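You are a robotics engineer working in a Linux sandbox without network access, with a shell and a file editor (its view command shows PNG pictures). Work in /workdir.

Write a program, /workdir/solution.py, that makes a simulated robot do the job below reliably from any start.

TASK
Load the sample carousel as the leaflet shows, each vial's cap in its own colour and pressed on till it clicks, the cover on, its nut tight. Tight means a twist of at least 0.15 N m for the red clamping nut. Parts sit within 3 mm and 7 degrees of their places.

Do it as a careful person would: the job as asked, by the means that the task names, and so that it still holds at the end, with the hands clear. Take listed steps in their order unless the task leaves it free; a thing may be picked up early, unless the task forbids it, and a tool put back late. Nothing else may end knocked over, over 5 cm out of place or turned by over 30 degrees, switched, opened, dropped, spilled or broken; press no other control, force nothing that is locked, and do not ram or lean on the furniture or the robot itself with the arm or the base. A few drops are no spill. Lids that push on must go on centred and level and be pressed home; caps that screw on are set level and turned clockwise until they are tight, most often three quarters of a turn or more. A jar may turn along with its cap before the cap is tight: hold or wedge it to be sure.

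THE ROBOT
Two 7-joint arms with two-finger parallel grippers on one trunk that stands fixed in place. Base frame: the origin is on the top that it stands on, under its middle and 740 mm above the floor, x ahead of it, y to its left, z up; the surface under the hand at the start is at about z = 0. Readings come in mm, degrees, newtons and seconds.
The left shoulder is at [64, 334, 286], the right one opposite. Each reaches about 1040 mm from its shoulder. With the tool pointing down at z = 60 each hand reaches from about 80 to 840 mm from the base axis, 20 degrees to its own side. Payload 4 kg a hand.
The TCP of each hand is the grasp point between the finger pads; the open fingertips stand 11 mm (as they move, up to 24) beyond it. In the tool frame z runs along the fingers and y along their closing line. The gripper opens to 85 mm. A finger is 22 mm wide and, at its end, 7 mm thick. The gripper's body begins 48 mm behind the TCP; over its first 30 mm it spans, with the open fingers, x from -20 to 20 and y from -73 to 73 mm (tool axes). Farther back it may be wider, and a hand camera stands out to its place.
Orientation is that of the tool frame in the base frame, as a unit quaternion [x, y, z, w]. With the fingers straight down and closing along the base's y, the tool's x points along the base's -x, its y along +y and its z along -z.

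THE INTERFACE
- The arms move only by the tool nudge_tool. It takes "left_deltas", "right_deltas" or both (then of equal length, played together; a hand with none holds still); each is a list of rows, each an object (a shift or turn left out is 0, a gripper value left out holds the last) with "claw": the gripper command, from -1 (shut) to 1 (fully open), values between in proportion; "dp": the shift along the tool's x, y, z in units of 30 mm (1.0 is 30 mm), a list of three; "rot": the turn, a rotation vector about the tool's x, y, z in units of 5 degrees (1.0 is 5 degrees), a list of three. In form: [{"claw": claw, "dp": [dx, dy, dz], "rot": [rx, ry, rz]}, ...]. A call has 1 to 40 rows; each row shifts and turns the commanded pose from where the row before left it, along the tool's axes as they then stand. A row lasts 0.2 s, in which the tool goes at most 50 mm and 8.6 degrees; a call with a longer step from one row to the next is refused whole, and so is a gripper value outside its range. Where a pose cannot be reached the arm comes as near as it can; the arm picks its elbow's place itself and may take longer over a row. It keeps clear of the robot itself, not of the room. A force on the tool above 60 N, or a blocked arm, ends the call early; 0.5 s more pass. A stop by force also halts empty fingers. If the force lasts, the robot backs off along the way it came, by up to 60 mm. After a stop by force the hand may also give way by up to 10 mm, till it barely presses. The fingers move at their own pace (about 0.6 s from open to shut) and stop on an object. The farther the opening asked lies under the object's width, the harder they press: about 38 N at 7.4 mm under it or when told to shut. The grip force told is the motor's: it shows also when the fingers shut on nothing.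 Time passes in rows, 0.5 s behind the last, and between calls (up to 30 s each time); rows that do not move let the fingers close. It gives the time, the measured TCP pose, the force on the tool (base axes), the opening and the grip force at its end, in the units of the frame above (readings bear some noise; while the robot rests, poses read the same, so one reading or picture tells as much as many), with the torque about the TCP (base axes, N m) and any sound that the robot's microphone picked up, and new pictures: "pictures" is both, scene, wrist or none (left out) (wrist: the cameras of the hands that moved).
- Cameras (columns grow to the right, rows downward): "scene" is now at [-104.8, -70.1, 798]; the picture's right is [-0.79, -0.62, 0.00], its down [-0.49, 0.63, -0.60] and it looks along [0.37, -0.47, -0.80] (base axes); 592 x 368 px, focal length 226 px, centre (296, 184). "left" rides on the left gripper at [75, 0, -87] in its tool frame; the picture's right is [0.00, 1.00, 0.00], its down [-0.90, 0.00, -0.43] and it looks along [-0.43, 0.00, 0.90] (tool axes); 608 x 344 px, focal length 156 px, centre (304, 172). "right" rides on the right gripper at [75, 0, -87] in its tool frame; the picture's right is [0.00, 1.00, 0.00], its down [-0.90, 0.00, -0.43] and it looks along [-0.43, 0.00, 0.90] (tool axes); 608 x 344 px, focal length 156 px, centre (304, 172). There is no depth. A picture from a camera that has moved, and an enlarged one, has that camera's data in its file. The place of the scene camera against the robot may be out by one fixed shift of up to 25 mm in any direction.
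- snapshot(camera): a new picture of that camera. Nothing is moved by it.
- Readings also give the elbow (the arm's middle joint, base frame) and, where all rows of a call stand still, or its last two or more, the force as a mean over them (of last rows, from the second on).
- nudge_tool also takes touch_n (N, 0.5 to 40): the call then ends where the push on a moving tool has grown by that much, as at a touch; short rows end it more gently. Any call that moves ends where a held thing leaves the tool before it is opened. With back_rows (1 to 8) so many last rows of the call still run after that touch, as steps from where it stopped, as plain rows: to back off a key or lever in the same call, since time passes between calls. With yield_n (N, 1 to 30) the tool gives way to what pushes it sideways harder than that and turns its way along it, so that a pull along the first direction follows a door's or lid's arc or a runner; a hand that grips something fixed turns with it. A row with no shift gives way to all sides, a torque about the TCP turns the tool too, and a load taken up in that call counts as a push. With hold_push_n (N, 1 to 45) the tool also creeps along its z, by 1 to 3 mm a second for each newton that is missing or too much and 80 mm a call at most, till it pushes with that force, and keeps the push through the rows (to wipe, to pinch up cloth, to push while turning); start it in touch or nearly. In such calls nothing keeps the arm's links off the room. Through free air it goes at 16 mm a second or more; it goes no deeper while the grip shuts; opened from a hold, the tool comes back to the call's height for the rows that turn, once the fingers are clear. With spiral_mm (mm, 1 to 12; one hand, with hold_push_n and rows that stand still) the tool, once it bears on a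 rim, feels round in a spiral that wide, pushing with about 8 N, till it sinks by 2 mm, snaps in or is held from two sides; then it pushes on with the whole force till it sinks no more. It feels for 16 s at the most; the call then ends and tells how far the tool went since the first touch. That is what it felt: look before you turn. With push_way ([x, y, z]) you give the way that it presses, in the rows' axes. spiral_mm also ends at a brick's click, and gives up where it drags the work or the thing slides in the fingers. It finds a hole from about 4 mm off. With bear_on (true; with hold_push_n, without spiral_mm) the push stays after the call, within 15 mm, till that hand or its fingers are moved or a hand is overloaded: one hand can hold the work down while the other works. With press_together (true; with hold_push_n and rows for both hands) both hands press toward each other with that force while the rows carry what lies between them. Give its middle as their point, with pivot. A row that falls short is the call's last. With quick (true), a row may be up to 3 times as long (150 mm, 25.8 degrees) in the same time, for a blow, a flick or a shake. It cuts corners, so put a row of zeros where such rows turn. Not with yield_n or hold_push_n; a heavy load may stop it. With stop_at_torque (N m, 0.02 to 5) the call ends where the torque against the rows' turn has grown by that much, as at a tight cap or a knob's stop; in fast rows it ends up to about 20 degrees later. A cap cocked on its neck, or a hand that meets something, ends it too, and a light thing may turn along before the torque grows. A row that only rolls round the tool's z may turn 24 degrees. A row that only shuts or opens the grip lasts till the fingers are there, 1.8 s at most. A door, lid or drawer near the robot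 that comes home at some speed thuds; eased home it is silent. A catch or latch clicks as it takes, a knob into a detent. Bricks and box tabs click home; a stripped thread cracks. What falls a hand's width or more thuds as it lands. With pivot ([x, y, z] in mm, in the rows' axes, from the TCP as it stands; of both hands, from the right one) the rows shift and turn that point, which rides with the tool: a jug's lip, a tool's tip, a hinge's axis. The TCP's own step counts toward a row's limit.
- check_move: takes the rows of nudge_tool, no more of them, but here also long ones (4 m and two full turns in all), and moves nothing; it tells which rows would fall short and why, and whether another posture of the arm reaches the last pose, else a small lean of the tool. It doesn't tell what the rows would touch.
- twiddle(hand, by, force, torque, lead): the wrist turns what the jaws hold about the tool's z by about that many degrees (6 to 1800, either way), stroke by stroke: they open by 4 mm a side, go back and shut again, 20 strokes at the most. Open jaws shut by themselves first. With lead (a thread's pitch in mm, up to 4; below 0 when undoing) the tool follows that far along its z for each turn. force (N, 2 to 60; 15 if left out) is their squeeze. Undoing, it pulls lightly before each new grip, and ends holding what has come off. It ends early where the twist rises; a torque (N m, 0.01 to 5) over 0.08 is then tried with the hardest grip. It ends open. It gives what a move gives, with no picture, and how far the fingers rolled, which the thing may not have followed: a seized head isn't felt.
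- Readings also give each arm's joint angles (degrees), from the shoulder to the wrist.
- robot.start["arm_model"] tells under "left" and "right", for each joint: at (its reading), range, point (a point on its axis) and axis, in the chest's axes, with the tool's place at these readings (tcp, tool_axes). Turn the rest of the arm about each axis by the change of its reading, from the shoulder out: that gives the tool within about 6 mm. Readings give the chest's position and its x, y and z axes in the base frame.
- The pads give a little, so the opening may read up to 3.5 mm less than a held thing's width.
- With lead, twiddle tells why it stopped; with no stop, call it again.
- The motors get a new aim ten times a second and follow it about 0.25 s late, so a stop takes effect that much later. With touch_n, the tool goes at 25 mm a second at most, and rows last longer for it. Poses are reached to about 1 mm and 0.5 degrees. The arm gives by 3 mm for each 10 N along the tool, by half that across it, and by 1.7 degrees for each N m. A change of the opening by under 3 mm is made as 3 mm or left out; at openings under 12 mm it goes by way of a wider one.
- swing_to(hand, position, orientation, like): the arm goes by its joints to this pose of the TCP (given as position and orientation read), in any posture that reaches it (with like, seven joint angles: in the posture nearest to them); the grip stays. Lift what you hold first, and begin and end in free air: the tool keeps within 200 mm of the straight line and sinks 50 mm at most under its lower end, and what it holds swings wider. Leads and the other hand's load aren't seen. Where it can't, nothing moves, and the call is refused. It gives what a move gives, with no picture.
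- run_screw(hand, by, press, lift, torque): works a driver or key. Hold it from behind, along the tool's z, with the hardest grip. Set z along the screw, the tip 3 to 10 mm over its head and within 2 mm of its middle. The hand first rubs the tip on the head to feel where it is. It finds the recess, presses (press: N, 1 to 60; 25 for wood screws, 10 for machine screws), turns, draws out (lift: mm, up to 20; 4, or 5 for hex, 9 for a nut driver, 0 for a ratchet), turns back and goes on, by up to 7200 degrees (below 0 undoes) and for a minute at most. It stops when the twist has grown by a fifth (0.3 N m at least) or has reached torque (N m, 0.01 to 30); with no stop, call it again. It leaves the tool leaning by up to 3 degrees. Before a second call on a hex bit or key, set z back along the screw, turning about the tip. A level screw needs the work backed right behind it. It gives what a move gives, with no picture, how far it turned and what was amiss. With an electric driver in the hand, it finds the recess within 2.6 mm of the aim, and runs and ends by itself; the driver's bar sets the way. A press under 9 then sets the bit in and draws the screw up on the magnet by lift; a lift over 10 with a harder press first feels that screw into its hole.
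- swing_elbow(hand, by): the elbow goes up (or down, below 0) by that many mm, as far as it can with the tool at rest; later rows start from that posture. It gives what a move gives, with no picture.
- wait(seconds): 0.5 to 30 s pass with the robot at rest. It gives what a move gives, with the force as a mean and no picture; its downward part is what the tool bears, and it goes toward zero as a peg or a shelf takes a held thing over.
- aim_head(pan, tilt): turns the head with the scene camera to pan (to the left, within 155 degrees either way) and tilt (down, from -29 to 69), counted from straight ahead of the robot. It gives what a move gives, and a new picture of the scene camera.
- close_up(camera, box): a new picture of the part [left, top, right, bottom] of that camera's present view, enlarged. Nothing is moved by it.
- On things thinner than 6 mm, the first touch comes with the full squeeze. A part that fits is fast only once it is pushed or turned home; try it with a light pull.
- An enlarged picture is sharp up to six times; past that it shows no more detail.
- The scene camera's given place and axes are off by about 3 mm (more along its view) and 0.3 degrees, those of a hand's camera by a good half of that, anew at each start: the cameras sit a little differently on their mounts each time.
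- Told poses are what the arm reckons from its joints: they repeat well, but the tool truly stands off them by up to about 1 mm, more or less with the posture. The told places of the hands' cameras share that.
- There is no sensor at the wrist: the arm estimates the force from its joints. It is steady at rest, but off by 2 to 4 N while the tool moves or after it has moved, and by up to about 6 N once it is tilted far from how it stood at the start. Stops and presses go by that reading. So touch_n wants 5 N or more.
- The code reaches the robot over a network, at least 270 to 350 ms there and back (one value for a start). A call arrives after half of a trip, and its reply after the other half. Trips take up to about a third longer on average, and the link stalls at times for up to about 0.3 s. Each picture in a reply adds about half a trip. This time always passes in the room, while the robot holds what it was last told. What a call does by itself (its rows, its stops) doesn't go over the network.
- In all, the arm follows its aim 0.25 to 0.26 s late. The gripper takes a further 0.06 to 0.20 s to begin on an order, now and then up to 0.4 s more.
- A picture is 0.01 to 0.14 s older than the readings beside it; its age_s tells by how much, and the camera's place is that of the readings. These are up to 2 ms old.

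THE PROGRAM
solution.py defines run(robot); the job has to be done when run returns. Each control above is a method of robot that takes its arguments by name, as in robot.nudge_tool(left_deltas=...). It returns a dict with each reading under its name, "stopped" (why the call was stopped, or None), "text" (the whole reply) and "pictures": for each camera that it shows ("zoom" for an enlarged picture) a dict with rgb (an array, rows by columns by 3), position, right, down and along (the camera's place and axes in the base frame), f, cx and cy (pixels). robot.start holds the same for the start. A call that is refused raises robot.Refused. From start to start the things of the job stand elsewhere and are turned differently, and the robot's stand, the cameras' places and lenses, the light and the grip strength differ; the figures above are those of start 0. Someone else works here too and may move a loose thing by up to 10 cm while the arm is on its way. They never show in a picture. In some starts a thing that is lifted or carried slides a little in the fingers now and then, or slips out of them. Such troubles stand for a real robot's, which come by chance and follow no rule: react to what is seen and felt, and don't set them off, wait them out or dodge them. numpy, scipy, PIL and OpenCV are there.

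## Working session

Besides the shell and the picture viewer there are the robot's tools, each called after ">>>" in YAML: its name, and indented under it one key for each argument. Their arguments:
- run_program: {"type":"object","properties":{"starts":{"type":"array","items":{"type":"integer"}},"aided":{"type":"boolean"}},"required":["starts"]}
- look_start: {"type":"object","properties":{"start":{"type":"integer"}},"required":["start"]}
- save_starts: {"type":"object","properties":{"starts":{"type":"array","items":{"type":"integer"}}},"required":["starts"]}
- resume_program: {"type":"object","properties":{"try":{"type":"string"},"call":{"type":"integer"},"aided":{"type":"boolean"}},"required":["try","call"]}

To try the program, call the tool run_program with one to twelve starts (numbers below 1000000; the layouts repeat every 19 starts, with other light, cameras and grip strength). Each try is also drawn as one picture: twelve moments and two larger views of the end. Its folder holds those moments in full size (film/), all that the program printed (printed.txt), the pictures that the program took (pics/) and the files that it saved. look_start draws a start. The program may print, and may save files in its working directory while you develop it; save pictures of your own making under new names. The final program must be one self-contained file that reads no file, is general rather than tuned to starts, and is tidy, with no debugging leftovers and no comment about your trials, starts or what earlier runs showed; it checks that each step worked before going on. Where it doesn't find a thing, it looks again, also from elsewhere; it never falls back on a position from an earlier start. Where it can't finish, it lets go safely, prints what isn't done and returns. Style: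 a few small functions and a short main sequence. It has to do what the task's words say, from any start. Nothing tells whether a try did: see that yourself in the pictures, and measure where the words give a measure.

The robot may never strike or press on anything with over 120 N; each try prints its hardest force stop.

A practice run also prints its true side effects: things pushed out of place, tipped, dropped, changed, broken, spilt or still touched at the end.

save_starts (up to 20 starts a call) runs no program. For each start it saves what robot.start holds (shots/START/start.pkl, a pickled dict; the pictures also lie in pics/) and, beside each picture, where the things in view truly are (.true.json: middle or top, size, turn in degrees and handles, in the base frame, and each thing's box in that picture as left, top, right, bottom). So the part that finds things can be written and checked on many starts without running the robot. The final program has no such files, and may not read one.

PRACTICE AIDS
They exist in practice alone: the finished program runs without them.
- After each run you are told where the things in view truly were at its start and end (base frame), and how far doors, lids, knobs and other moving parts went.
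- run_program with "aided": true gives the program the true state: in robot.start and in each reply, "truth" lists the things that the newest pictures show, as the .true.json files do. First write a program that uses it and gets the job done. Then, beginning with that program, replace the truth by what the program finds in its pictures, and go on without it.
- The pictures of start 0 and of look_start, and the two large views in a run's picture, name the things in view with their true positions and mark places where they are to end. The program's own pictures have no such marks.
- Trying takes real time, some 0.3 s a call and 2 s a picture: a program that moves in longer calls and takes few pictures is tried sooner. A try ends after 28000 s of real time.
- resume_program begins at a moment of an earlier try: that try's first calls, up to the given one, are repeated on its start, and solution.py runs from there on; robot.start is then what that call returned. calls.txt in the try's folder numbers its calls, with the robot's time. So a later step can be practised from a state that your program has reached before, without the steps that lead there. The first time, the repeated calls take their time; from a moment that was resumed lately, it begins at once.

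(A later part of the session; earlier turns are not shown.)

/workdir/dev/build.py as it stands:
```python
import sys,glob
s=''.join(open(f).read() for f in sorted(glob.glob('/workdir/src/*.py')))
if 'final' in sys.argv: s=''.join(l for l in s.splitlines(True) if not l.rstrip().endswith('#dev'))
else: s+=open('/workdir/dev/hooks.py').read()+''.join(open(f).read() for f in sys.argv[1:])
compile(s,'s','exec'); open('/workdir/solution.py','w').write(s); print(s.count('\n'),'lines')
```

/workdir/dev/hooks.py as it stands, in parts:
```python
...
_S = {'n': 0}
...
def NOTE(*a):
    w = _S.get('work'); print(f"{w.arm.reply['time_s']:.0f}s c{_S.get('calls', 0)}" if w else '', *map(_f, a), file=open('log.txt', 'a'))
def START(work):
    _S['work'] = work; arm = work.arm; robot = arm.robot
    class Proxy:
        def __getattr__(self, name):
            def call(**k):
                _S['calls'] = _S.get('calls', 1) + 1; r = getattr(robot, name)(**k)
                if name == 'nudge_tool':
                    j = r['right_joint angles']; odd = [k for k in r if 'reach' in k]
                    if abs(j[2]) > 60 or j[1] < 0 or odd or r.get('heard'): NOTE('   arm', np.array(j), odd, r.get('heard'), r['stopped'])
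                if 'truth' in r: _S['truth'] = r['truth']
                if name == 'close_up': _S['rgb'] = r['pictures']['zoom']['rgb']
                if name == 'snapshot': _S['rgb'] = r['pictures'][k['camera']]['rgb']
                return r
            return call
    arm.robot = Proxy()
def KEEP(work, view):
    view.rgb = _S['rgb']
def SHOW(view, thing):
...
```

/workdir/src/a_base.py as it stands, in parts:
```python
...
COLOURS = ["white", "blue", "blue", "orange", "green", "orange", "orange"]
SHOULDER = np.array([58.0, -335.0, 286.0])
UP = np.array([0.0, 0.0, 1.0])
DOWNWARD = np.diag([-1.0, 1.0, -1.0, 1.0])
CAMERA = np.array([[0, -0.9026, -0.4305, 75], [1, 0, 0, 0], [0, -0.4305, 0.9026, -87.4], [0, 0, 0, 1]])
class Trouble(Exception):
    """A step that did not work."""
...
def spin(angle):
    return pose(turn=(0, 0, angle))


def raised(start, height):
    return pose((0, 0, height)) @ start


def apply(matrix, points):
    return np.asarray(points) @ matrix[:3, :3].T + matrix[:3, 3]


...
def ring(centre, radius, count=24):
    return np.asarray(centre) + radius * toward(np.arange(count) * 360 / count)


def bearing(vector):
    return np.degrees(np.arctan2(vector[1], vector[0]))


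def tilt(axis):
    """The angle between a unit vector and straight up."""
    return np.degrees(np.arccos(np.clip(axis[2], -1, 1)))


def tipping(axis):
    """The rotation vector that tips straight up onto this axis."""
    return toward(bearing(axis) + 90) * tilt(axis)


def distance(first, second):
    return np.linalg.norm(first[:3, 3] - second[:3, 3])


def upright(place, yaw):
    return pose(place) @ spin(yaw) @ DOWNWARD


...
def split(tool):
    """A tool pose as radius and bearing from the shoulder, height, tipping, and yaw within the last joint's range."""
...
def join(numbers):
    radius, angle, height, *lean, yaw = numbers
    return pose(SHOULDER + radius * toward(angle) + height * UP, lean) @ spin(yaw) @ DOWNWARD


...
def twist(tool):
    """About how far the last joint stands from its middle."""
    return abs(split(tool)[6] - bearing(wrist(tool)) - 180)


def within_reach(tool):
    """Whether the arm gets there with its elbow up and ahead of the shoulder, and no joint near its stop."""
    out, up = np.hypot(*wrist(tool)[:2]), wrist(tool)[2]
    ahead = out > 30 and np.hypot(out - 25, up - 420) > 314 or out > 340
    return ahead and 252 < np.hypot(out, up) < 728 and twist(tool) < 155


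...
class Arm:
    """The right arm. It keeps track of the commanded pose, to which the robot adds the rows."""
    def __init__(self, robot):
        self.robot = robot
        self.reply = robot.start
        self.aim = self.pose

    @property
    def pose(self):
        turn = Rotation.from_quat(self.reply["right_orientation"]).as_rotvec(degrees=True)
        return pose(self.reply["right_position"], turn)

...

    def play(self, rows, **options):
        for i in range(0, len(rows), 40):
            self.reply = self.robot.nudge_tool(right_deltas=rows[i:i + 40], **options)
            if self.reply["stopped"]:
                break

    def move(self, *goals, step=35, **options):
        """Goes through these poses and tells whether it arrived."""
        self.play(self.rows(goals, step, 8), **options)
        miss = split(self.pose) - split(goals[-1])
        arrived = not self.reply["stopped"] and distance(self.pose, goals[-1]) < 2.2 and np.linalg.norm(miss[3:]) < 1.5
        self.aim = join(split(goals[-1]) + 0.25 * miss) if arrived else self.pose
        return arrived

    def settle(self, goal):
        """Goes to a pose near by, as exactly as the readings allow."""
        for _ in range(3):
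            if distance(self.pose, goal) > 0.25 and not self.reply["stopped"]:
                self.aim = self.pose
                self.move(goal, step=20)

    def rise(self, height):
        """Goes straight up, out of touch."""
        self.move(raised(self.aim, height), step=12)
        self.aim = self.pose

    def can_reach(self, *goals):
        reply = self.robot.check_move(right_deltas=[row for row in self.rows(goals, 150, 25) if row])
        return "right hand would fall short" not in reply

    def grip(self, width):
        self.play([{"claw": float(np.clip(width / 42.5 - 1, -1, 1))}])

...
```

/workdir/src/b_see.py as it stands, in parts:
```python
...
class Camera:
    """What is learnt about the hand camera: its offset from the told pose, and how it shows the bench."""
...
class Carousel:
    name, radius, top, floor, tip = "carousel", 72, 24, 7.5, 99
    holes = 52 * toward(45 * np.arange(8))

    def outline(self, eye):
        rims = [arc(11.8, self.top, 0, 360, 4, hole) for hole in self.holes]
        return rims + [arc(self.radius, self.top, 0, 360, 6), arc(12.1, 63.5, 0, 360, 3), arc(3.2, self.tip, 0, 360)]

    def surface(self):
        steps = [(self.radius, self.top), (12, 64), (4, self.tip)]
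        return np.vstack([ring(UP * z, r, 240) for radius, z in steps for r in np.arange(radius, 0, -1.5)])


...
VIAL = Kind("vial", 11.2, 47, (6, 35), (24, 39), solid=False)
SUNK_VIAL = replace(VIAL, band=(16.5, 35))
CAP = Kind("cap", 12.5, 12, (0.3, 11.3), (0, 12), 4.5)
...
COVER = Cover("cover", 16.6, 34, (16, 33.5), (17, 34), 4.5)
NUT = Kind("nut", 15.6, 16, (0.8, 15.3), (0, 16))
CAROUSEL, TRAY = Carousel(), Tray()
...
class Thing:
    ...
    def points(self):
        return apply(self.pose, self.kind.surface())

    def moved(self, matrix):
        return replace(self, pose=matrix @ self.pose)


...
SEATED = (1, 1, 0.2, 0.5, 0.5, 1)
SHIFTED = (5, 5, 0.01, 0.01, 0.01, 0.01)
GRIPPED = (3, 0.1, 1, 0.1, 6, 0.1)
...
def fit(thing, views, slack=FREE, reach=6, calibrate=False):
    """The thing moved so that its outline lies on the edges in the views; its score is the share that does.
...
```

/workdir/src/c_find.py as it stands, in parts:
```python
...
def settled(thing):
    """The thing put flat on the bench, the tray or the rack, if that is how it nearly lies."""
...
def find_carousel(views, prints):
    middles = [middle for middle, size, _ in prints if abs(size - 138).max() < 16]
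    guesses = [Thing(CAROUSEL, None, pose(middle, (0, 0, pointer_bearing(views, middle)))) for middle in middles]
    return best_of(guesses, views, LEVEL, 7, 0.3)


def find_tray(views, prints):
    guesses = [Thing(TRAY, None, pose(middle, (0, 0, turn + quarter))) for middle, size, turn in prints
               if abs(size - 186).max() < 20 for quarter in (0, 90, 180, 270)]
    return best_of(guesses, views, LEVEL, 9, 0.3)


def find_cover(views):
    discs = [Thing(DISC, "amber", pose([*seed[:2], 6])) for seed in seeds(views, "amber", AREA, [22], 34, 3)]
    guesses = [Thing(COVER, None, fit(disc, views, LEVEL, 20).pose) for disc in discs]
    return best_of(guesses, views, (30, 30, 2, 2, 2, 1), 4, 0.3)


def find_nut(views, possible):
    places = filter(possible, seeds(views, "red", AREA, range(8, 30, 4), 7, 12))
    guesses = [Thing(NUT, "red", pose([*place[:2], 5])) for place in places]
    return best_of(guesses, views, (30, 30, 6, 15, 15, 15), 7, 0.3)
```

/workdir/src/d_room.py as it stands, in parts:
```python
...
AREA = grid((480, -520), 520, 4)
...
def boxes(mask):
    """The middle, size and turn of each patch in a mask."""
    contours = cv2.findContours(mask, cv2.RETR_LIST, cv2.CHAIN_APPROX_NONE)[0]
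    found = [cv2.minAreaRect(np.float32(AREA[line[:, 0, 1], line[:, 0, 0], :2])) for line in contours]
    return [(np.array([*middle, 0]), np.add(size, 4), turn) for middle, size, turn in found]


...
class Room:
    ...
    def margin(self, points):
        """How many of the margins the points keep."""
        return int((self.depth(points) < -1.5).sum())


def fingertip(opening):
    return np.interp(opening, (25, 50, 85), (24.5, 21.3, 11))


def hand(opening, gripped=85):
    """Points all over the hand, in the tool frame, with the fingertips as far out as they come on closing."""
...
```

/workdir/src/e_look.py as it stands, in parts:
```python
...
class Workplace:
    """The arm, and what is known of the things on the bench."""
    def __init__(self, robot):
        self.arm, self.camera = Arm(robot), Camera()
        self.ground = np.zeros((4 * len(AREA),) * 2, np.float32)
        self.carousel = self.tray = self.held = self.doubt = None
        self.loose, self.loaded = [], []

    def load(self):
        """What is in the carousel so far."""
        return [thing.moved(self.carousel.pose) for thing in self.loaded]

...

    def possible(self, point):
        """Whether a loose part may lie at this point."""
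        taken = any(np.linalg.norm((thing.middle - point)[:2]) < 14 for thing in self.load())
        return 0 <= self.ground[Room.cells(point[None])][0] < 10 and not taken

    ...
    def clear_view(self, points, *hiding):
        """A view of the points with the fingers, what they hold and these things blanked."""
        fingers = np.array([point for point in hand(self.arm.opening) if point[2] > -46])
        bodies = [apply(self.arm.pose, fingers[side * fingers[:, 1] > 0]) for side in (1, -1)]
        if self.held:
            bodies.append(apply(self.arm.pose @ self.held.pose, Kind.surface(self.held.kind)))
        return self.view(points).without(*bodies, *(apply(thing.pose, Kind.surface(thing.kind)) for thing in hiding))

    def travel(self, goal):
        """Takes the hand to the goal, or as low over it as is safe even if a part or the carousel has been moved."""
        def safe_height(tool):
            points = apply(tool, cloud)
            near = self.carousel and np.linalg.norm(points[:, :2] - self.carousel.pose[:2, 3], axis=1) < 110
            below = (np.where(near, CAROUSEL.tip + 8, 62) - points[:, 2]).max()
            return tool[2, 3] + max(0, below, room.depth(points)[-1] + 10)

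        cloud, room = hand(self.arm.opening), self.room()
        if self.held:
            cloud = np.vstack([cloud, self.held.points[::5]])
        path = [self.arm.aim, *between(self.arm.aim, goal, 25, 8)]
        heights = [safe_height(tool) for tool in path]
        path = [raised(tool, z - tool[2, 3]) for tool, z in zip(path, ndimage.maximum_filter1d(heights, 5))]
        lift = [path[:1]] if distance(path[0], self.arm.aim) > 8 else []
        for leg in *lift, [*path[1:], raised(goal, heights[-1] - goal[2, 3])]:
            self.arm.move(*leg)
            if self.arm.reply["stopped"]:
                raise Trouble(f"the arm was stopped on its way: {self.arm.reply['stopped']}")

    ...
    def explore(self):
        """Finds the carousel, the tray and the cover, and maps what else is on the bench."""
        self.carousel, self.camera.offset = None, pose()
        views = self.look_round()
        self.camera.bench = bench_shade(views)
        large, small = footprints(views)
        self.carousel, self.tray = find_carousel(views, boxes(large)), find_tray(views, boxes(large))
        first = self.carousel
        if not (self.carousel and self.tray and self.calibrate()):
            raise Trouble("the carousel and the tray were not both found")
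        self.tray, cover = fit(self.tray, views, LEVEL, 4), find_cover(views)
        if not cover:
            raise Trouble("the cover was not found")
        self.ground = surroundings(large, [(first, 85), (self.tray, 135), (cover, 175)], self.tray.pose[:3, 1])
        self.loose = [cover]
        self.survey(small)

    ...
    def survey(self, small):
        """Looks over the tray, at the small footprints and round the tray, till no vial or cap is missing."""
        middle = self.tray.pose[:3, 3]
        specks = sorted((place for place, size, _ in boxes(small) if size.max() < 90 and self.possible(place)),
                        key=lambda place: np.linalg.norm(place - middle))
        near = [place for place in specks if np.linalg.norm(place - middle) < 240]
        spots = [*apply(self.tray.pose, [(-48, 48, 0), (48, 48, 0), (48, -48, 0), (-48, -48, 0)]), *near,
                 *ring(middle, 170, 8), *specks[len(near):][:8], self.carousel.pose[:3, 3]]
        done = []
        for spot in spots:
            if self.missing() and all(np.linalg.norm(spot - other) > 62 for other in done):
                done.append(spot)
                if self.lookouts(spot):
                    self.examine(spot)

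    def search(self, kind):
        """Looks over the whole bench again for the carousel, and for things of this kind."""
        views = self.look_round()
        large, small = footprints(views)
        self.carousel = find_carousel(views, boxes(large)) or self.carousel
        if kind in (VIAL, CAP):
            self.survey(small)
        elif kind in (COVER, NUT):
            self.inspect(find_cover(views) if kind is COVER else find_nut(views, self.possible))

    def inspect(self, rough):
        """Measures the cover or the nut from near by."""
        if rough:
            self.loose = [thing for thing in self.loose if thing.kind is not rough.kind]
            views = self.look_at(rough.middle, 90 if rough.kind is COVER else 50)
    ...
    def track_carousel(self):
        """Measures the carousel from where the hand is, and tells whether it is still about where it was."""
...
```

```bash
cd /workdir && python - <<'EOF'
import re
def sub(f,a,b,n=1):
    s=open(f).read(); assert s.count(a)>=1,(f,a); open(f,'w').write(s.replace(a,b,n))
f='src/a_base.py'
sub(f,'''        self.aim = self.pose

    @property
    def pose''','''        self.aim = self.pose
        self.heard = ""

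    @property
    def pose''')
sub(f,'''**options)
            if self.reply["stopped"]:''','''**options)
            self.heard += str(self.reply.get("heard") or "")
            if self.reply["stopped"]:''')
sub(f,'''    def settle(self, goal):
        """Goes to a pose near by, as exactly as the readings allow."""
        for _ in range(3):
            if distance(self.pose, goal) > 0.25 and not self.reply["stopped"]:
                self.aim = self.pose
                self.move(goal, step=20)

    def rise(self, height):
        """Goes straight up, out of touch."""
        self.move(raised(self.aim, height), step=12)
        self.aim = self.pose
''','''    def approach(self, goal, *heights):
        """Comes down over the goal by these heights, and makes up at each for what the last move missed."""
        for height in heights:
            self.aim = self.pose
            self.move(raised(goal, height), step=20)

    def rise(self, height, step=12, **options):
        """Goes straight up, or down, by this much."""
        self.move(raised(self.aim, height), step=step, **options)
        self.aim = self.pose
''')
EOF
cat > src/f_handle.py <<'EOF'


# ---------------------------------------------------------------- gripping and setting down

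# What it is worth to keep none, one or more of the room's margins.
WORTH = (-np.inf, 0.3, 1.4, 2.3, 2.8, 3.0)


def choose(work, room, options):
    """Of the (cost, tool pose, hand points, ...) options the one in reach that keeps most room for its cost."""
    rated = []
    for option in sorted(options, key=lambda option: option[0]):
        cost, tool, cloud, *_ = option
        if len(rated) >= 12 and WORTH[-1] - cost < rated[11][0]:
            break
        if within_reach(tool) and within_reach(raised(tool, 70)) and (margin := room.margin(apply(tool, cloud))):
            rated = sorted([*rated, (WORTH[margin] - cost - twist(tool) / 500, option)], key=lambda entry: -entry[0])
    for worth, option in rated[:12]:
        if work.arm.can_reach(raised(option[1], 70), option[1]):
            NOTE("choose", worth, option[0], room.margin(apply(option[1], option[2])), split(option[1]))  #dev
            return option
    return None


def grasps(part):
    """The ways to grip a part, as (cost, tool pose, hand points, opening)."""
    kind, axis = part.kind, part.pose[:3, 2]
    width, tip = 2 * kind.radius, fingertip(2 * kind.radius)
    clouds = {opening: hand(opening, width) for opening in (width + 10, width + 5.5)}
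    middle = pose(part.pose[:3, 3], tipping(axis)) @ pose(UP * np.mean(kind.grip), (0, 0, bearing(axis)))
    line = UP * (np.arange(*kind.grip, 0.5) - np.mean(kind.grip))[:, None]
    for turn, pitch in product(range(0, 360, 15), range(-180, 180, 6)):
        frame = spin(turn) @ pose(turn=(0, pitch, 0)) @ DOWNWARD
        lean, skew = tilt(-(middle @ frame)[:3, 2]), abs((middle @ frame)[2, 1])
        if lean > 50 or skew > 0.5:
            continue
        for past, side in product((6, 4.5, 3, 1.5, 0, -1.5), (0, -5, 5)):
            grasp = frame @ pose((side, 0, past - tip))
            touching = apply(np.linalg.inv(grasp), line)
            length = 0.5 * ((abs(touching[:, 0]) < 10) & (touching[:, 2] < tip)).sum()
            on_disc = kind is COVER and apply(grasp, [(-11, 0, tip), (11, 0, tip)])[:, 2].min() < -7.5
            if length >= 4 and not on_disc:
                cost = abs(pitch) / 17 + (lean / 45) ** 2 + 2 * skew + abs(side) / 20 + 4 * max(0, 1 - length / 13) ** 1.5
                for opening, cloud in clouds.items():
                    yield cost + (width + 10 - opening) / 5, middle @ grasp, cloud, opening


def pitch_of(held):
    """By how much the held thing's axis is turned from the fingers' own, about their closing line."""
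    return np.degrees(np.arctan2(held.pose[0, 2], -held.pose[2, 2]))


def holding(held, place, yaw, slant=0):
    """The tool pose at this yaw that has the held thing resting on the place, at this slant from upright."""
    tool = upright((0, 0, 0), yaw) @ pose(turn=(0, pitch_of(held) - np.copysign(slant, pitch_of(held)), 0))
    thing = held.moved(tool)
    return pose(place - np.array([*thing.middle[:2], thing.lowest])) @ tool


def letting_go(kind):
    """Points all over the hand as it lets go of a thing of this kind."""
    return hand(2 * kind.radius + 7, 2 * kind.radius)


def candidates(work, kind, colour):
    """The loose things of this kind and colour, the upright and sure ones first."""
    name = Thing(kind, colour, None).name
    return sorted((thing for thing in work.loose if thing.name == name),
                  key=lambda thing: tilt(thing.pose[:3, 2]) / 200 - thing.score)


def plan_pick(work, kind, colour):
    """A thing of this kind and colour, with the tool pose and the opening to grip it."""
    for again in (False, True):
        if again:
            work.search(kind)
        for part in candidates(work, kind, colour):
            if option := choose(work, work.room(without=part), grasps(part)):
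                return part, option[1], option[3]
    why = "cannot be gripped where it lies" if candidates(work, kind, colour) else "was not found"
    raise Trouble(f"the {Thing(kind, colour, None).name} {why}")


def pick(work, kind, colour):
    """Takes up a thing of this kind and colour, after a last look that it is still there."""
    arm = work.arm
    part, tool, opening = plan_pick(work, kind, colour)
    arm.grip(opening)
    work.travel(tool)
    work.loose.remove(part)
    work.doubt = part
    view = work.clear_view(np.vstack([ring(part.middle + z * UP, part.kind.radius + 22) for z in (-15, 15)]))
    seen = fit(part, [view], SHIFTED, 4)
    NOTE("hover", part.name, part.middle, tilt(part.pose[:3, 2]), seen.score, seen.middle - part.middle)  #dev
    SHOW(view, seen)  #dev
    if seen.score < 0.45 or distance(seen.pose, part.pose) > 4:
        raise Trouble(f"the {part.name} is not where it was")
    tool = pose(seen.middle - part.middle) @ tool
    arm.move(pose(16 * (UP - tool[2, 1] * tool[:3, 1])) @ tool, tool, touch_n=8)
    if distance(arm.pose, tool) > 2.5:
        raise Trouble(f"the fingers met something on their way to the {part.name}")
    arm.grip(0)
    NOTE("gripped", arm.opening, arm.reply["right_finger_force"], arm.pose[:3, 3] - tool[:3, 3])  #dev
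    if abs(arm.opening - 2 * kind.radius + 0.5) > 2.5:
        raise Trouble(f"the {part.name} is not rightly between the fingers")
    held = seen.moved(np.linalg.inv(arm.pose))
    squared = pose(held.middle * (1, 0, 1), (0, 180 - pitch_of(held), 0)) @ pose(-UP * kind.height / 2)
    work.held, work.doubt = replace(held, kind=kind, pose=squared), None
    arm.move(raised(arm.aim, 25), step=10)
    look_in_hand(work)


def look_in_hand(work):
    """Measures how the thing sits between the fingers."""
    arm, held = work.arm, work.held
    if work.lost_hold():
        raise Trouble(f"the {held.name} has slipped out of the fingers")
    view = work.view(apply(arm.pose, held.points[::7] + (held.points[::7] - held.middle) / 2))
    view.told = np.linalg.inv(arm.pose) @ view.told
    seen = fit(held, [view], GRIPPED, 3)
    if seen.score < 0.6:
        seen = max(seen, fit(held, [view], (10, 0.1, 6, 0.1, 30, 0.1), 8), key=lambda thing: thing.score)
    NOTE("in hand", held.name, seen.score, seen.middle, seen.middle - held.middle, pitch_of(seen))  #dev
    SHOW(view, seen)  #dev
    if seen.score < 0.4:
        raise Trouble(f"the {held.name} is not seen in the hand")
    work.held = seen


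def release(work):
    """Opens the fingers, takes them up, and returns the thing as it was left."""
    arm, thing = work.arm, work.held.moved(work.arm.pose)
    arm.grip(2 * thing.kind.radius + 7)
    work.held = None
    arm.rise(32)
    return thing


def set_down(work):
    """Puts the held thing on a free spot: upright if the wrist can lean that far, else a quarter turn nearer to it."""
    held, room, here = work.held, work.room(), work.arm.pose[:3, 3]
    slant = 0 if abs(pitch_of(held)) < 62 else 90 if abs(pitch_of(held)) < 150 else 180
    cloud, options = letting_go(held.kind), []
    gap = max(0, 2.5 - apply(holding(held, 0 * UP, 0, slant), cloud)[:, 2].min())
    free = ndimage.distance_transform_edt(room.maps[::4, ::4, 0] == 0) * 4
    spots = AREA[::6, ::6][(free > 40 + held.kind.radius * (5 if held.kind is COVER else 1))[::6, ::6]]
    spots = [spot for spot in spots if 300 < np.linalg.norm((spot - SHOULDER)[:2]) < 620]
    for spot in sorted(spots, key=lambda spot: np.linalg.norm(spot - here))[:60]:
        for yaw in range(0, 360, 20):
            tool = holding(held, spot + gap * UP, yaw, slant)
            lying = held.moved(tool)
            after = pose(lying.middle + 12 * UP, 44 * np.cross(UP, lying.pose[:3, 2])) @ pose(-lying.middle) @ tool
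            if slant != 90 or within_reach(after) and room.margin(apply(after, cloud)) == 5:
                options.append((np.linalg.norm(spot - here) / 300, tool, cloud))
    option = choose(work, room, options)
    if not option:
        raise Trouble(f"there is no free spot for the {held.name}")
    work.travel(option[1])
    work.arm.move(raised(option[1], -6), touch_n=5)
    NOTE("set down", slant, gap, work.arm.reply["stopped"], work.arm.pose[:3, 3] - option[1][:3, 3])  #dev
    thing = release(work)
    work.loose.append(settled(replace(thing, pose=raised(thing.pose, -thing.lowest))))


def plan_place(work, seat):
    """The hand's yaw for putting the held thing on its seat, a point in the carousel's frame, if there is one."""
    if abs(pitch_of(work.held)) > 52:
        return None
    place, middle, cloud = apply(work.carousel.pose, seat), work.carousel.pose[:3, 3], letting_go(work.held.kind)
    tools = {yaw: holding(work.held, place, yaw) for yaw in range(0, 360, 6)}
    option = choose(work, work.room(), [(np.linalg.norm((apply(tool, CAMERA[:3, 3]) - middle)[:2]) / 100, tool, cloud, yaw)
                                        for yaw, tool in tools.items()])
    return option and option[3]


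def fetch(work, kind, colour, seat):
    """Brings a thing over its seat and returns the hand's yaw; sets it down and grips anew as often as that takes."""
    for _ in range(6):
        if not work.held:
            pick(work, kind, colour)
        yaw = plan_place(work, seat)
        if yaw is None:
            set_down(work)
            continue
        work.travel(holding(work.held, apply(work.carousel.pose, seat), yaw))
        if work.track_carousel():
            return yaw
        work.search(CAROUSEL)
    raise Trouble(f"the {Thing(kind, colour, None).name} could not be brought to its place")


def recover(work):
    """After a step that failed: gets the hand clear and empty, and looks again where something may have changed."""
    arm = work.arm
    arm.aim = arm.pose
    if work.held and work.lost_hold():
        work.doubt, work.held = work.held.moved(arm.pose), None
    if work.held:
        set_down(work)
    else:
        arm.grip(max(arm.opening + 6, 30) if arm.reply["right_finger_force"] > 5 else arm.opening)
        arm.rise(30)
    if work.doubt:
        work.search(work.doubt.kind)
EOF
cat > src/g_job.py <<'EOF'


# ---------------------------------------------------------------- the steps of the job

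# Where a thing is aimed next, in the hand's x and y, each time that it has met a rim.
NUDGES = [(0, 0), (0, 0), (0.8, 0), (-0.8, 0), (0, 0.8), (0, -0.8)]


def put_on(work, kind, colour, seat, entry, deep_enough, measure):
    """Fetches a thing and lowers it onto its seat; measure tells from near by where that is.

    The thing's underside meets the hole or the pin at the height of entry, and is in once it is deep enough.
    """
    arm, yaw = work.arm, None
    for nudge in NUDGES:
        yaw = fetch(work, kind, colour, seat) if yaw is None else yaw
        planned = holding(work.held, apply(work.carousel.pose, seat), yaw)
        arm.move(raised(planned, entry + 10 - seat[2]), step=20, touch_n=8 * (kind is COVER) or None) if False else arm.move(raised(planned, entry + 10 - seat[2]), step=20)
        look_in_hand(work)
        tool = holding(work.held, measure(work, seat), yaw) @ pose((*nudge, 0))
        NUDGE(tool)  #dev
        if distance(tool, planned) > 5:
            yaw = None
            continue
        arm.approach(tool, entry + 5.5 - seat[2], entry + 3 - seat[2])
        NOTE("  above", arm.pose[:2, 3] - tool[:2, 3])  #dev
        arm.rise(tool[2, 3] - arm.aim[2, 3] - 6, step=3, touch_n=6)
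        NOTE("lower", kind.name, bool(arm.reply["stopped"]), arm.pose[:3, 3] - tool[:3, 3], work.held.moved(arm.pose).lowest, arm.heard)  #dev
        if work.lost_hold():
            raise Trouble(f"the {work.held.name} has slipped out of the fingers")
        if work.held.moved(arm.pose).lowest < deep_enough:
            return
        arm.rise(8)
    raise Trouble(f"the {work.held.name} does not go into its place")


def by_carousel(work, seat):
    """Where a point of the carousel is, by a new look."""
    if not work.track_carousel():
        raise Trouble("the carousel is not where it was")
    return apply(work.carousel.pose, seat)


def by_vial(work, seat):
    """Where a cap's seat is, by a new look at the vial under it."""
    below = min(work.loaded, key=lambda thing: np.linalg.norm(thing.middle - seat))
    vial = seen_in_place(work, LOADED_VIAL, below.colour, below.pose[:3, 3], (0.7, 0.7, 0.01, 0.01, 0.01, 0.01))
    return vial.pose[:3, 3] + seat - below.pose[:3, 3] if vial.score > 0.4 else by_carousel(work, seat)


def seen_in_place(work, kind, colour, seat, slack):
    """The thing as a new look shows it at its seat."""
    expected = Thing(kind, colour, pose(apply(work.carousel.pose, seat)))
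    view = work.clear_view(np.vstack([ring(expected.middle + z * UP, kind.radius + 15) for z in (-20, 20)]))
    seen = fit(expected, [view], slack, 3)
    NOTE("in place", seen.name, seen.score, (np.linalg.inv(work.carousel.pose) @ seen.pose)[:3, 3] - seat, tilt(seen.pose[:3, 2]))  #dev
    SHOW(view, seen)  #dev
    return seen


def accept(work, kind, colour, seat):
    work.loaded.append(Thing(kind, colour, pose(seat)))
    work.doubt = None


def load_vial(work, number):
    seat, colour = CAROUSEL.holes[number] + CAROUSEL.floor * UP, COLOURS[number]
    put_on(work, VIAL, colour, seat, CAROUSEL.top, 16, by_carousel)
    work.doubt = release(work)
    if seen_in_place(work, LOADED_VIAL, colour, seat, SEATED).score < 0.4:
        raise Trouble(f"the {colour} vial does not stand in its hole")
    accept(work, VIAL, colour, seat)


def press_cap(work, cap):
    """Presses a cap home with the shut fingertips."""
    arm = work.arm
    top = upright([*cap.middle[:2], CAROUSEL.capped + CAP.height + fingertip(0)], split(arm.aim)[6])
    arm.move(raised(top, 25))
    arm.grip(0)
    arm.approach(top, 10, 7)
    arm.rise(-10, step=3, touch_n=6)
    arm.play([{}] * 8, hold_push_n=36)
    NOTE("press again", arm.reply["stopped"], arm.heard, arm.pose[:3, 3] - top[:3, 3], arm.reply["right_force"])  #dev
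    arm.rise(42)
    arm.grip(40)


def cap_vial(work, number):
    arm, colour = work.arm, COLOURS[number]
    seat = CAROUSEL.holes[number] + CAROUSEL.capped * UP
    arm.heard = ""
    put_on(work, CAP, colour, seat, CAROUSEL.floor + VIAL.height, 49.5, by_vial)
    if "snap" not in arm.heard:
        arm.rise(-9, step=2)
        NOTE("press", arm.reply["stopped"], arm.heard, work.held.moved(arm.pose).lowest, arm.reply["right_force"])  #dev
        arm.rise(6)
    work.doubt = release(work)
    cap = seen_in_place(work, CAP, colour, seat, (1, 1, 3, 3, 3, 3))
    if "snap" not in arm.heard and cap.score > 0.5 and tilt(cap.pose[:3, 2]) < 6:
        press_cap(work, cap)
        cap = seen_in_place(work, CAP, colour, seat, (1, 1, 3, 3, 3, 3))
    if "snap" not in arm.heard or cap.score < 0.5 or cap.lowest > seat[2] + 2.5:
        raise Trouble(f"the {colour} cap has not clicked home")
    accept(work, CAP, colour, seat)


def fit_cover(work):
    seat = CAROUSEL.covered * UP
    for cover in candidates(work, COVER, None):
        work.inspect(cover)
    put_on(work, COVER, None, seat, 88, 56, by_carousel)
    work.doubt = release(work)
    if seen_in_place(work, COVER, None, seat, SEATED).score < 0.4:
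        raise Trouble("the cover does not sit on the post")
    accept(work, COVER, None, seat)


def start_nut(work):
    seat = (CAROUSEL.tip - 2) * UP
    put_on(work, NUT, "red", seat, CAROUSEL.tip, CAROUSEL.tip + 2, by_carousel)
    work.doubt = release(work)
    if seen_in_place(work, NUT, "red", seat, (1, 1, 3, 3, 3, 3)).score < 0.4:
        raise Trouble("the nut does not sit on the pin")
    work.doubt = None


def take_nut(work):
    """Grips the nut from above, with the wrist wound back and the fingertips clear of the cover's hub."""
    arm, middle = work.arm, work.carousel.pose[:3, 3]
    tool = upright(middle + (CAROUSEL.covered + COVER.height + 5.5 + fingertip(31)) * UP, bearing(middle - SHOULDER) + 300)
    arm.grip(46)
    arm.move(raised(tool, 32))
    by_carousel(work, 0 * UP)
    nut = seen_in_place(work, NUT, "red", 91 * UP, (0.7, 0.7, 6, 1, 1, 1))
    tool[:2, 3] = work.carousel.pose[:2, 3]
    arm.approach(tool, 6, 2, 0)
    arm.grip(0)
    NOTE("  nut", arm.opening, arm.pose[:3, 3] - tool[:3, 3], arm.reply["right_ft_torque"][2])  #dev
    if nut.score < 0.5 or abs(arm.opening - 2 * NUT.radius) > 2:
        raise Trouble("the nut is not on the pin")
    return nut


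def tighten_nut(work):
    arm = work.arm
    for _ in range(14):
        nut = take_nut(work)
        start = split(arm.pose)[6]
        arm.play([{}] * 3 + [{"rot": [0, 0, 2]}] * 24, hold_push_n=11, stop_at_torque=0.22)
        NOTE("stroke", start - split(arm.pose)[6], arm.reply["stopped"], arm.pose[:3, 3], arm.reply["right_force"], arm.reply["right_ft_torque"][2], np.array(arm.reply["right_joint angles"]))  #dev
        twists = []
        while arm.reply["stopped"] and not twists or 0 < len(twists) < 6:
            arm.play([{"rot": [0, 0, 0.6]}], hold_push_n=11)
            twists.append(arm.reply["right_ft_torque"][2])
            NOTE("   feel", twists[-1], arm.pose[2, 3], arm.reply["right_force"][2])  #dev
        arm.rise(3)
        arm.grip(46)
        arm.rise(30)
        if twists and np.mean(twists) > 0.2 and nut.lowest < 89.5:
            return
    raise Trouble("the nut does not get tight")


def attempt(work, step, *arguments):
    """Does a step, with new tries from a clear and empty hand where it fails."""
    for again in range(5):
        CHECK(work, step, arguments)  #dev
        try:
            if again:
                recover(work)
            return step(work, *arguments)
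        except Trouble as trouble:
            print(f"Trouble: {trouble}.")
            NOTE("TROUBLE", trouble)  #dev
    raise Trouble


def run(robot):
    holes = list(enumerate(COLOURS))
    steps = [("finding the parts", Workplace.explore),
             *((f"{colour} vial into hole {i + 1}", load_vial, i) for i, colour in holes),
             *((f"{colour} cap onto vial {i + 1}", cap_vial, i) for i, colour in holes),
             ("cover onto the post", fit_cover), ("nut onto the pin", start_nut), ("nut tight", tighten_nut)]
    work = Workplace(robot)
    START(work, steps)  #dev
    try:
        while steps:
            attempt(work, *steps[0][1:])
            steps.pop(0)
    except Trouble:
        print("Not done:", "; ".join(step[0] for step in steps))
    work.arm.rise(100, step=30)
    END(work)  #dev
EOF
python - <<'EOF'
def sub(f,a,b,n=1):
    s=open(f).read(); assert s.count(a)>=1,(f,a); open(f,'w').write(s.replace(a,b,n))
sub('/workdir/src/g_job.py','''arm.move(raised(planned, entry + 10 - seat[2]), step=20, touch_n=8 * (kind is COVER) or None) if False else arm.move''','arm.move')
f='/workdir/src/b_see.py'
sub(f,'''    name, radius, top, floor, tip = "carousel", 72, 24, 7.5, 99
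''','''    """Its heights: the holes' floor, the top, the undersides of a cap and of the cover in place, and the pin's tip."""
    name, radius = "carousel", 72
    floor, top, capped, covered, tip = 7.5, 24, 45, 52, 99
''')
sub(f,'SUNK_VIAL = replace(VIAL, band=(16.5, 35))','RACKED_VIAL, LOADED_VIAL = replace(VIAL, band=(16.5, 35)), replace(VIAL, band=(15.7, 35))')
sub('/workdir/src/c_find.py','SUNK_VIAL','RACKED_VIAL')
f='/workdir/src/e_look.py'
sub(f,'''    def possible(self, point):''','''    def lost_hold(self):
        return self.arm.opening < 2 * self.held.kind.radius - 4

    def possible(self, point):''')
sub(f,'''        self.carousel, self.camera.offset = None, pose()
''','''        self.carousel, self.camera.offset = None, pose()
''')
sub(f,'''        self.arm, self.camera = Arm(robot), Camera()
''','''        PARK(robot)  #dev
        self.arm, self.camera = Arm(robot), Camera()
''')
sub(f,'''        spots = [*apply(self.tray.pose''','''        spots = [self.doubt.middle * (1, 1, 0)] if self.doubt else []
        spots += [*apply(self.tray.pose''')
sub(f,'''        self.carousel = find_carousel(views, boxes(large)) or self.carousel
        if kind in (VIAL, CAP):
            self.survey(small)
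        elif kind in (COVER, NUT):
            self.inspect(find_cover(views) if kind is COVER else find_nut(views, self.possible))
''','''        self.carousel = find_carousel(views, boxes(large)) or self.carousel
        self.tray = find_tray(views, boxes(large)) or self.tray
        NOTE("search", kind.name, self.carousel.pose[:2, 3], self.carousel.score, self.tray.pose[:2, 3], self.tray.score)  #dev
        if kind.name in ("vial", "cap"):
            self.loose = [thing for thing in self.loose if thing.colour not in COLOURS]
            self.survey(small)
        elif kind in (COVER, NUT):
            self.inspect(find_cover(views) if kind is COVER else find_nut(views, self.possible))
        self.doubt = None
''')
s=open('/workdir/dev/hooks.py').read()
s=s.replace("def START(work):\n    _S['work'] = work;","def START(work, steps):\n    _S['work'] = work; _S['steps'] = steps;")
s=s.replace("    arm.robot = Proxy()\n","    arm.robot = Proxy()\n    if _S.get('resume'): RESUME(work, steps)\n")
s=s.replace("if abs(j[2]) > 60 or j[1] < 0 or odd or r.get('heard'):","if abs(j[2]) > 100 or j[1] < 0 or odd or r.get('heard') not in (None, 'snap'):")
s+='''
def PARK(robot):
    if not _S.get('resume'): robot.nudge_tool(left_deltas=[{"dp": [0, 1, -0.3]}] * 5)
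def NUDGE(tool):
    if 'nudge' in _S: _S['nudge'](tool)
_KINDS = lambda: {k: v for k, v in globals().items() if isinstance(v, (Kind, Carousel, Tray))}
def _dump(t): return t and ([k for k, v in _KINDS().items() if v is t.kind][0], t.colour, t.pose, t.score)
def _load(d): return d and Thing(_KINDS()[d[0]], *d[1:])
def CHECK(work, step, arguments):
    NOTE('=====', step.__name__, *arguments)
    _pickle.dump(dict(offset=work.camera.offset, bench=work.camera.bench, ground=work.ground[::4, ::4], carousel=_dump(work.carousel), tray=_dump(work.tray), held=_dump(work.held), doubt=_dump(work.doubt),
        loose=list(map(_dump, work.loose)), loaded=list(map(_dump, work.loaded)), left=len(_S['steps']), calls=_S.get('calls', 1)), open(f"state{_S.get('calls', 1):04d}.pkl", 'wb'))
def RESUME(work, steps):
    d = _pickle.load(open(_S['resume'], 'rb')); _S['calls'] = d['calls']
    work.camera.offset, work.camera.bench, work.ground = d['offset'], d['bench'], d['ground'].repeat(4, 0).repeat(4, 1)
    for k in ('carousel', 'tray', 'held', 'doubt'): setattr(work, k, _load(d[k]))
    work.loose, work.loaded = list(map(_load, d['loose'])), list(map(_load, d['loaded']))
    del steps[:len(steps) - d['left']]
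    if 'only' in _S: del steps[_S['only']:]
def END(work):
    NOTE('END')
'''
open('/workdir/dev/hooks.py','w').write(s)
EOF
sed -i 's/^_S = {.n.: 0}/_S = {}/' dev/hooks.py; python dev/build.py; head -3 runs/021_start0/calls.txt | cut -c1-200; sed -n '484,486p' runs/021_start0/calls.txt | cut -c1-200
```

```text
1347 lines
1 1.9 s nudge_tool
2 3.1 s nudge_tool
3 4.3 s nudge_tool
484 823.5 s close_up
```

```bash
cd /workdir && python - <<'EOF'
def sub(f,a,b,n=1):
    s=open(f).read(); assert s.count(a)>=1,(f,a); open(f,'w').write(s.replace(a,b,n))
sub('src/e_look.py','        PARK(robot)  #dev\n','')
sub('src/g_job.py','''    work = Workplace(robot)
''','''    robot = WRAP(robot)  #dev
    robot.nudge_tool(left_deltas=[{"dp": [0, 1, -0.3]}] * 5)
    work = Workplace(robot)
''')
s=open('dev/hooks.py').read()
a=s.index('def START'); b=s.index('def KEEP')
s=s[:a]+'''def WRAP(robot):
    class Proxy:
        start, Refused = robot.start, robot.Refused
        def __getattr__(self, name):
            def call(**k):
                if 'left_deltas' in k and _S.get('resume'): return
                _S['calls'] = _S.get('calls', 0) + 1; r = getattr(robot, name)(**k)
                if name == 'nudge_tool':
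                    j = r['right_joint angles']; odd = [k for k in r if 'reach' in k]
                    if abs(j[2]) > 100 or j[1] < 0 or odd or r.get('heard') not in (None, 'snap') or r['stopped'] and 'as was asked' not in r['stopped']: NOTE('   arm', np.array(j), odd, r.get('heard'), str(r['stopped'])[:110])
                if 'truth' in r: _S['truth'] = r['truth']
                if name == 'close_up': _S['rgb'] = r['pictures']['zoom']['rgb']
                if name == 'snapshot': _S['rgb'] = r['pictures'][k['camera']]['rgb']
                return r
            return call
    return Proxy()
def START(work, steps):
    _S['work'] = work; _S['steps'] = steps
    if _S.get('resume'): RESUME(work, steps)
'''+s[b:]
a=s.index('def PARK'); b=s.index('def NUDGE'); s=s[:a]+s[b:]
open('dev/hooks.py','w').write(s)
import pickle,glob
for f in sorted(glob.glob('shots/*/start.pkl')):
    d=pickle.load(open(f,'rb')); print(f.split('/')[1],d['left_position'],d['left_orientation'],d['right_position'],end=' | ')
EOF
python dev/build.py
```

```text
0 [376.1, -1.8, 255.1] [0.0, 1.0, 0.0, 0.0] [418.7, -625.0, 320.7] | 1 [451.2, -89.7, 272.9] [-0.001, 1.0, 0.0, 0.0] [509.7, -564.1, 255.5] | 10 [375.6, -23.5, 262.3] [0.0, 1.0, 0.0, 0.0] [383.1, -566.6, 344.0] | 11 [539.6, -66.0, 303.1] [0.0, 1.0, 0.0, 0.0] [422.2, -622.7, 275.1] | 12 [376.1, -4.7, 348.9] [0.0, 1.0, 0.0, 0.0] [212.1, -780.0, 291.7] | 13 [451.4, -89.4, 293.6] [0.0, 1.0, 0.0, 0.001] [366.4, -452.4, 348.9] | 14 [453.1, -81.2, 281.4] [-0.001, 1.0, 0.0, 0.001] [473.1, -621.6, 271.8] | 15 [543.5, -0.7, 295.1] [0.0, 1.0, 0.0, 0.0] [465.2, -520.8, 263.7] | 16 [541.9, -41.2, 307.3] [0.0, 1.0, 0.0, 0.0] [395.6, -578.4, 299.3] | 17 [375.9, -1.3, 268.3] [0.0, 1.0, 0.0, 0.0] [524.7, -576.2, 250.7] | 18 [376.3, -6.8, 259.8] [0.0, 1.0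, 0.0, 0.0] [210.7, -780.9, 284.9] | 2 [372.3, -53.2, 347.1] [0.001, 1.0, 0.0, 0.0] [496.2, -565.5, 250.0] | 3 [374.7, -30.3, 273.3] [0.0, 1.0, 0.0, -0.001] [427.7, -449.8, 249.2] | 4 [537.3, -79.4, 303.8] [0.0, 1.0, 0.0, 0.0] [449.7, -602.8, 250.1] | 5 [375.1, -32.2, 250.7] [0.0, 1.0, 0.0, 0.0] [394.8, -487.4, 335.0] | 6 [539.8, -63.3, 320.4] [0.0, 1.0, 0.0, 0.0] [409.8, -436.3, 343.6] | 7 [369.7, -69.4, 356.8] [0.0, 1.0, 0.0, 0.0] [432.0, -454.7, 260.8] | 8 [375.3, -27.0, 259.8] [0.0, 1.0, 0.0, 0.0] [412.2, -629.7, 303.6] | 9 [460.0, -0.4, 357.6] [0.0, 1.0, 0.001, -0.001] [481.6, -545.0, 294.7] | 1349 lines
```

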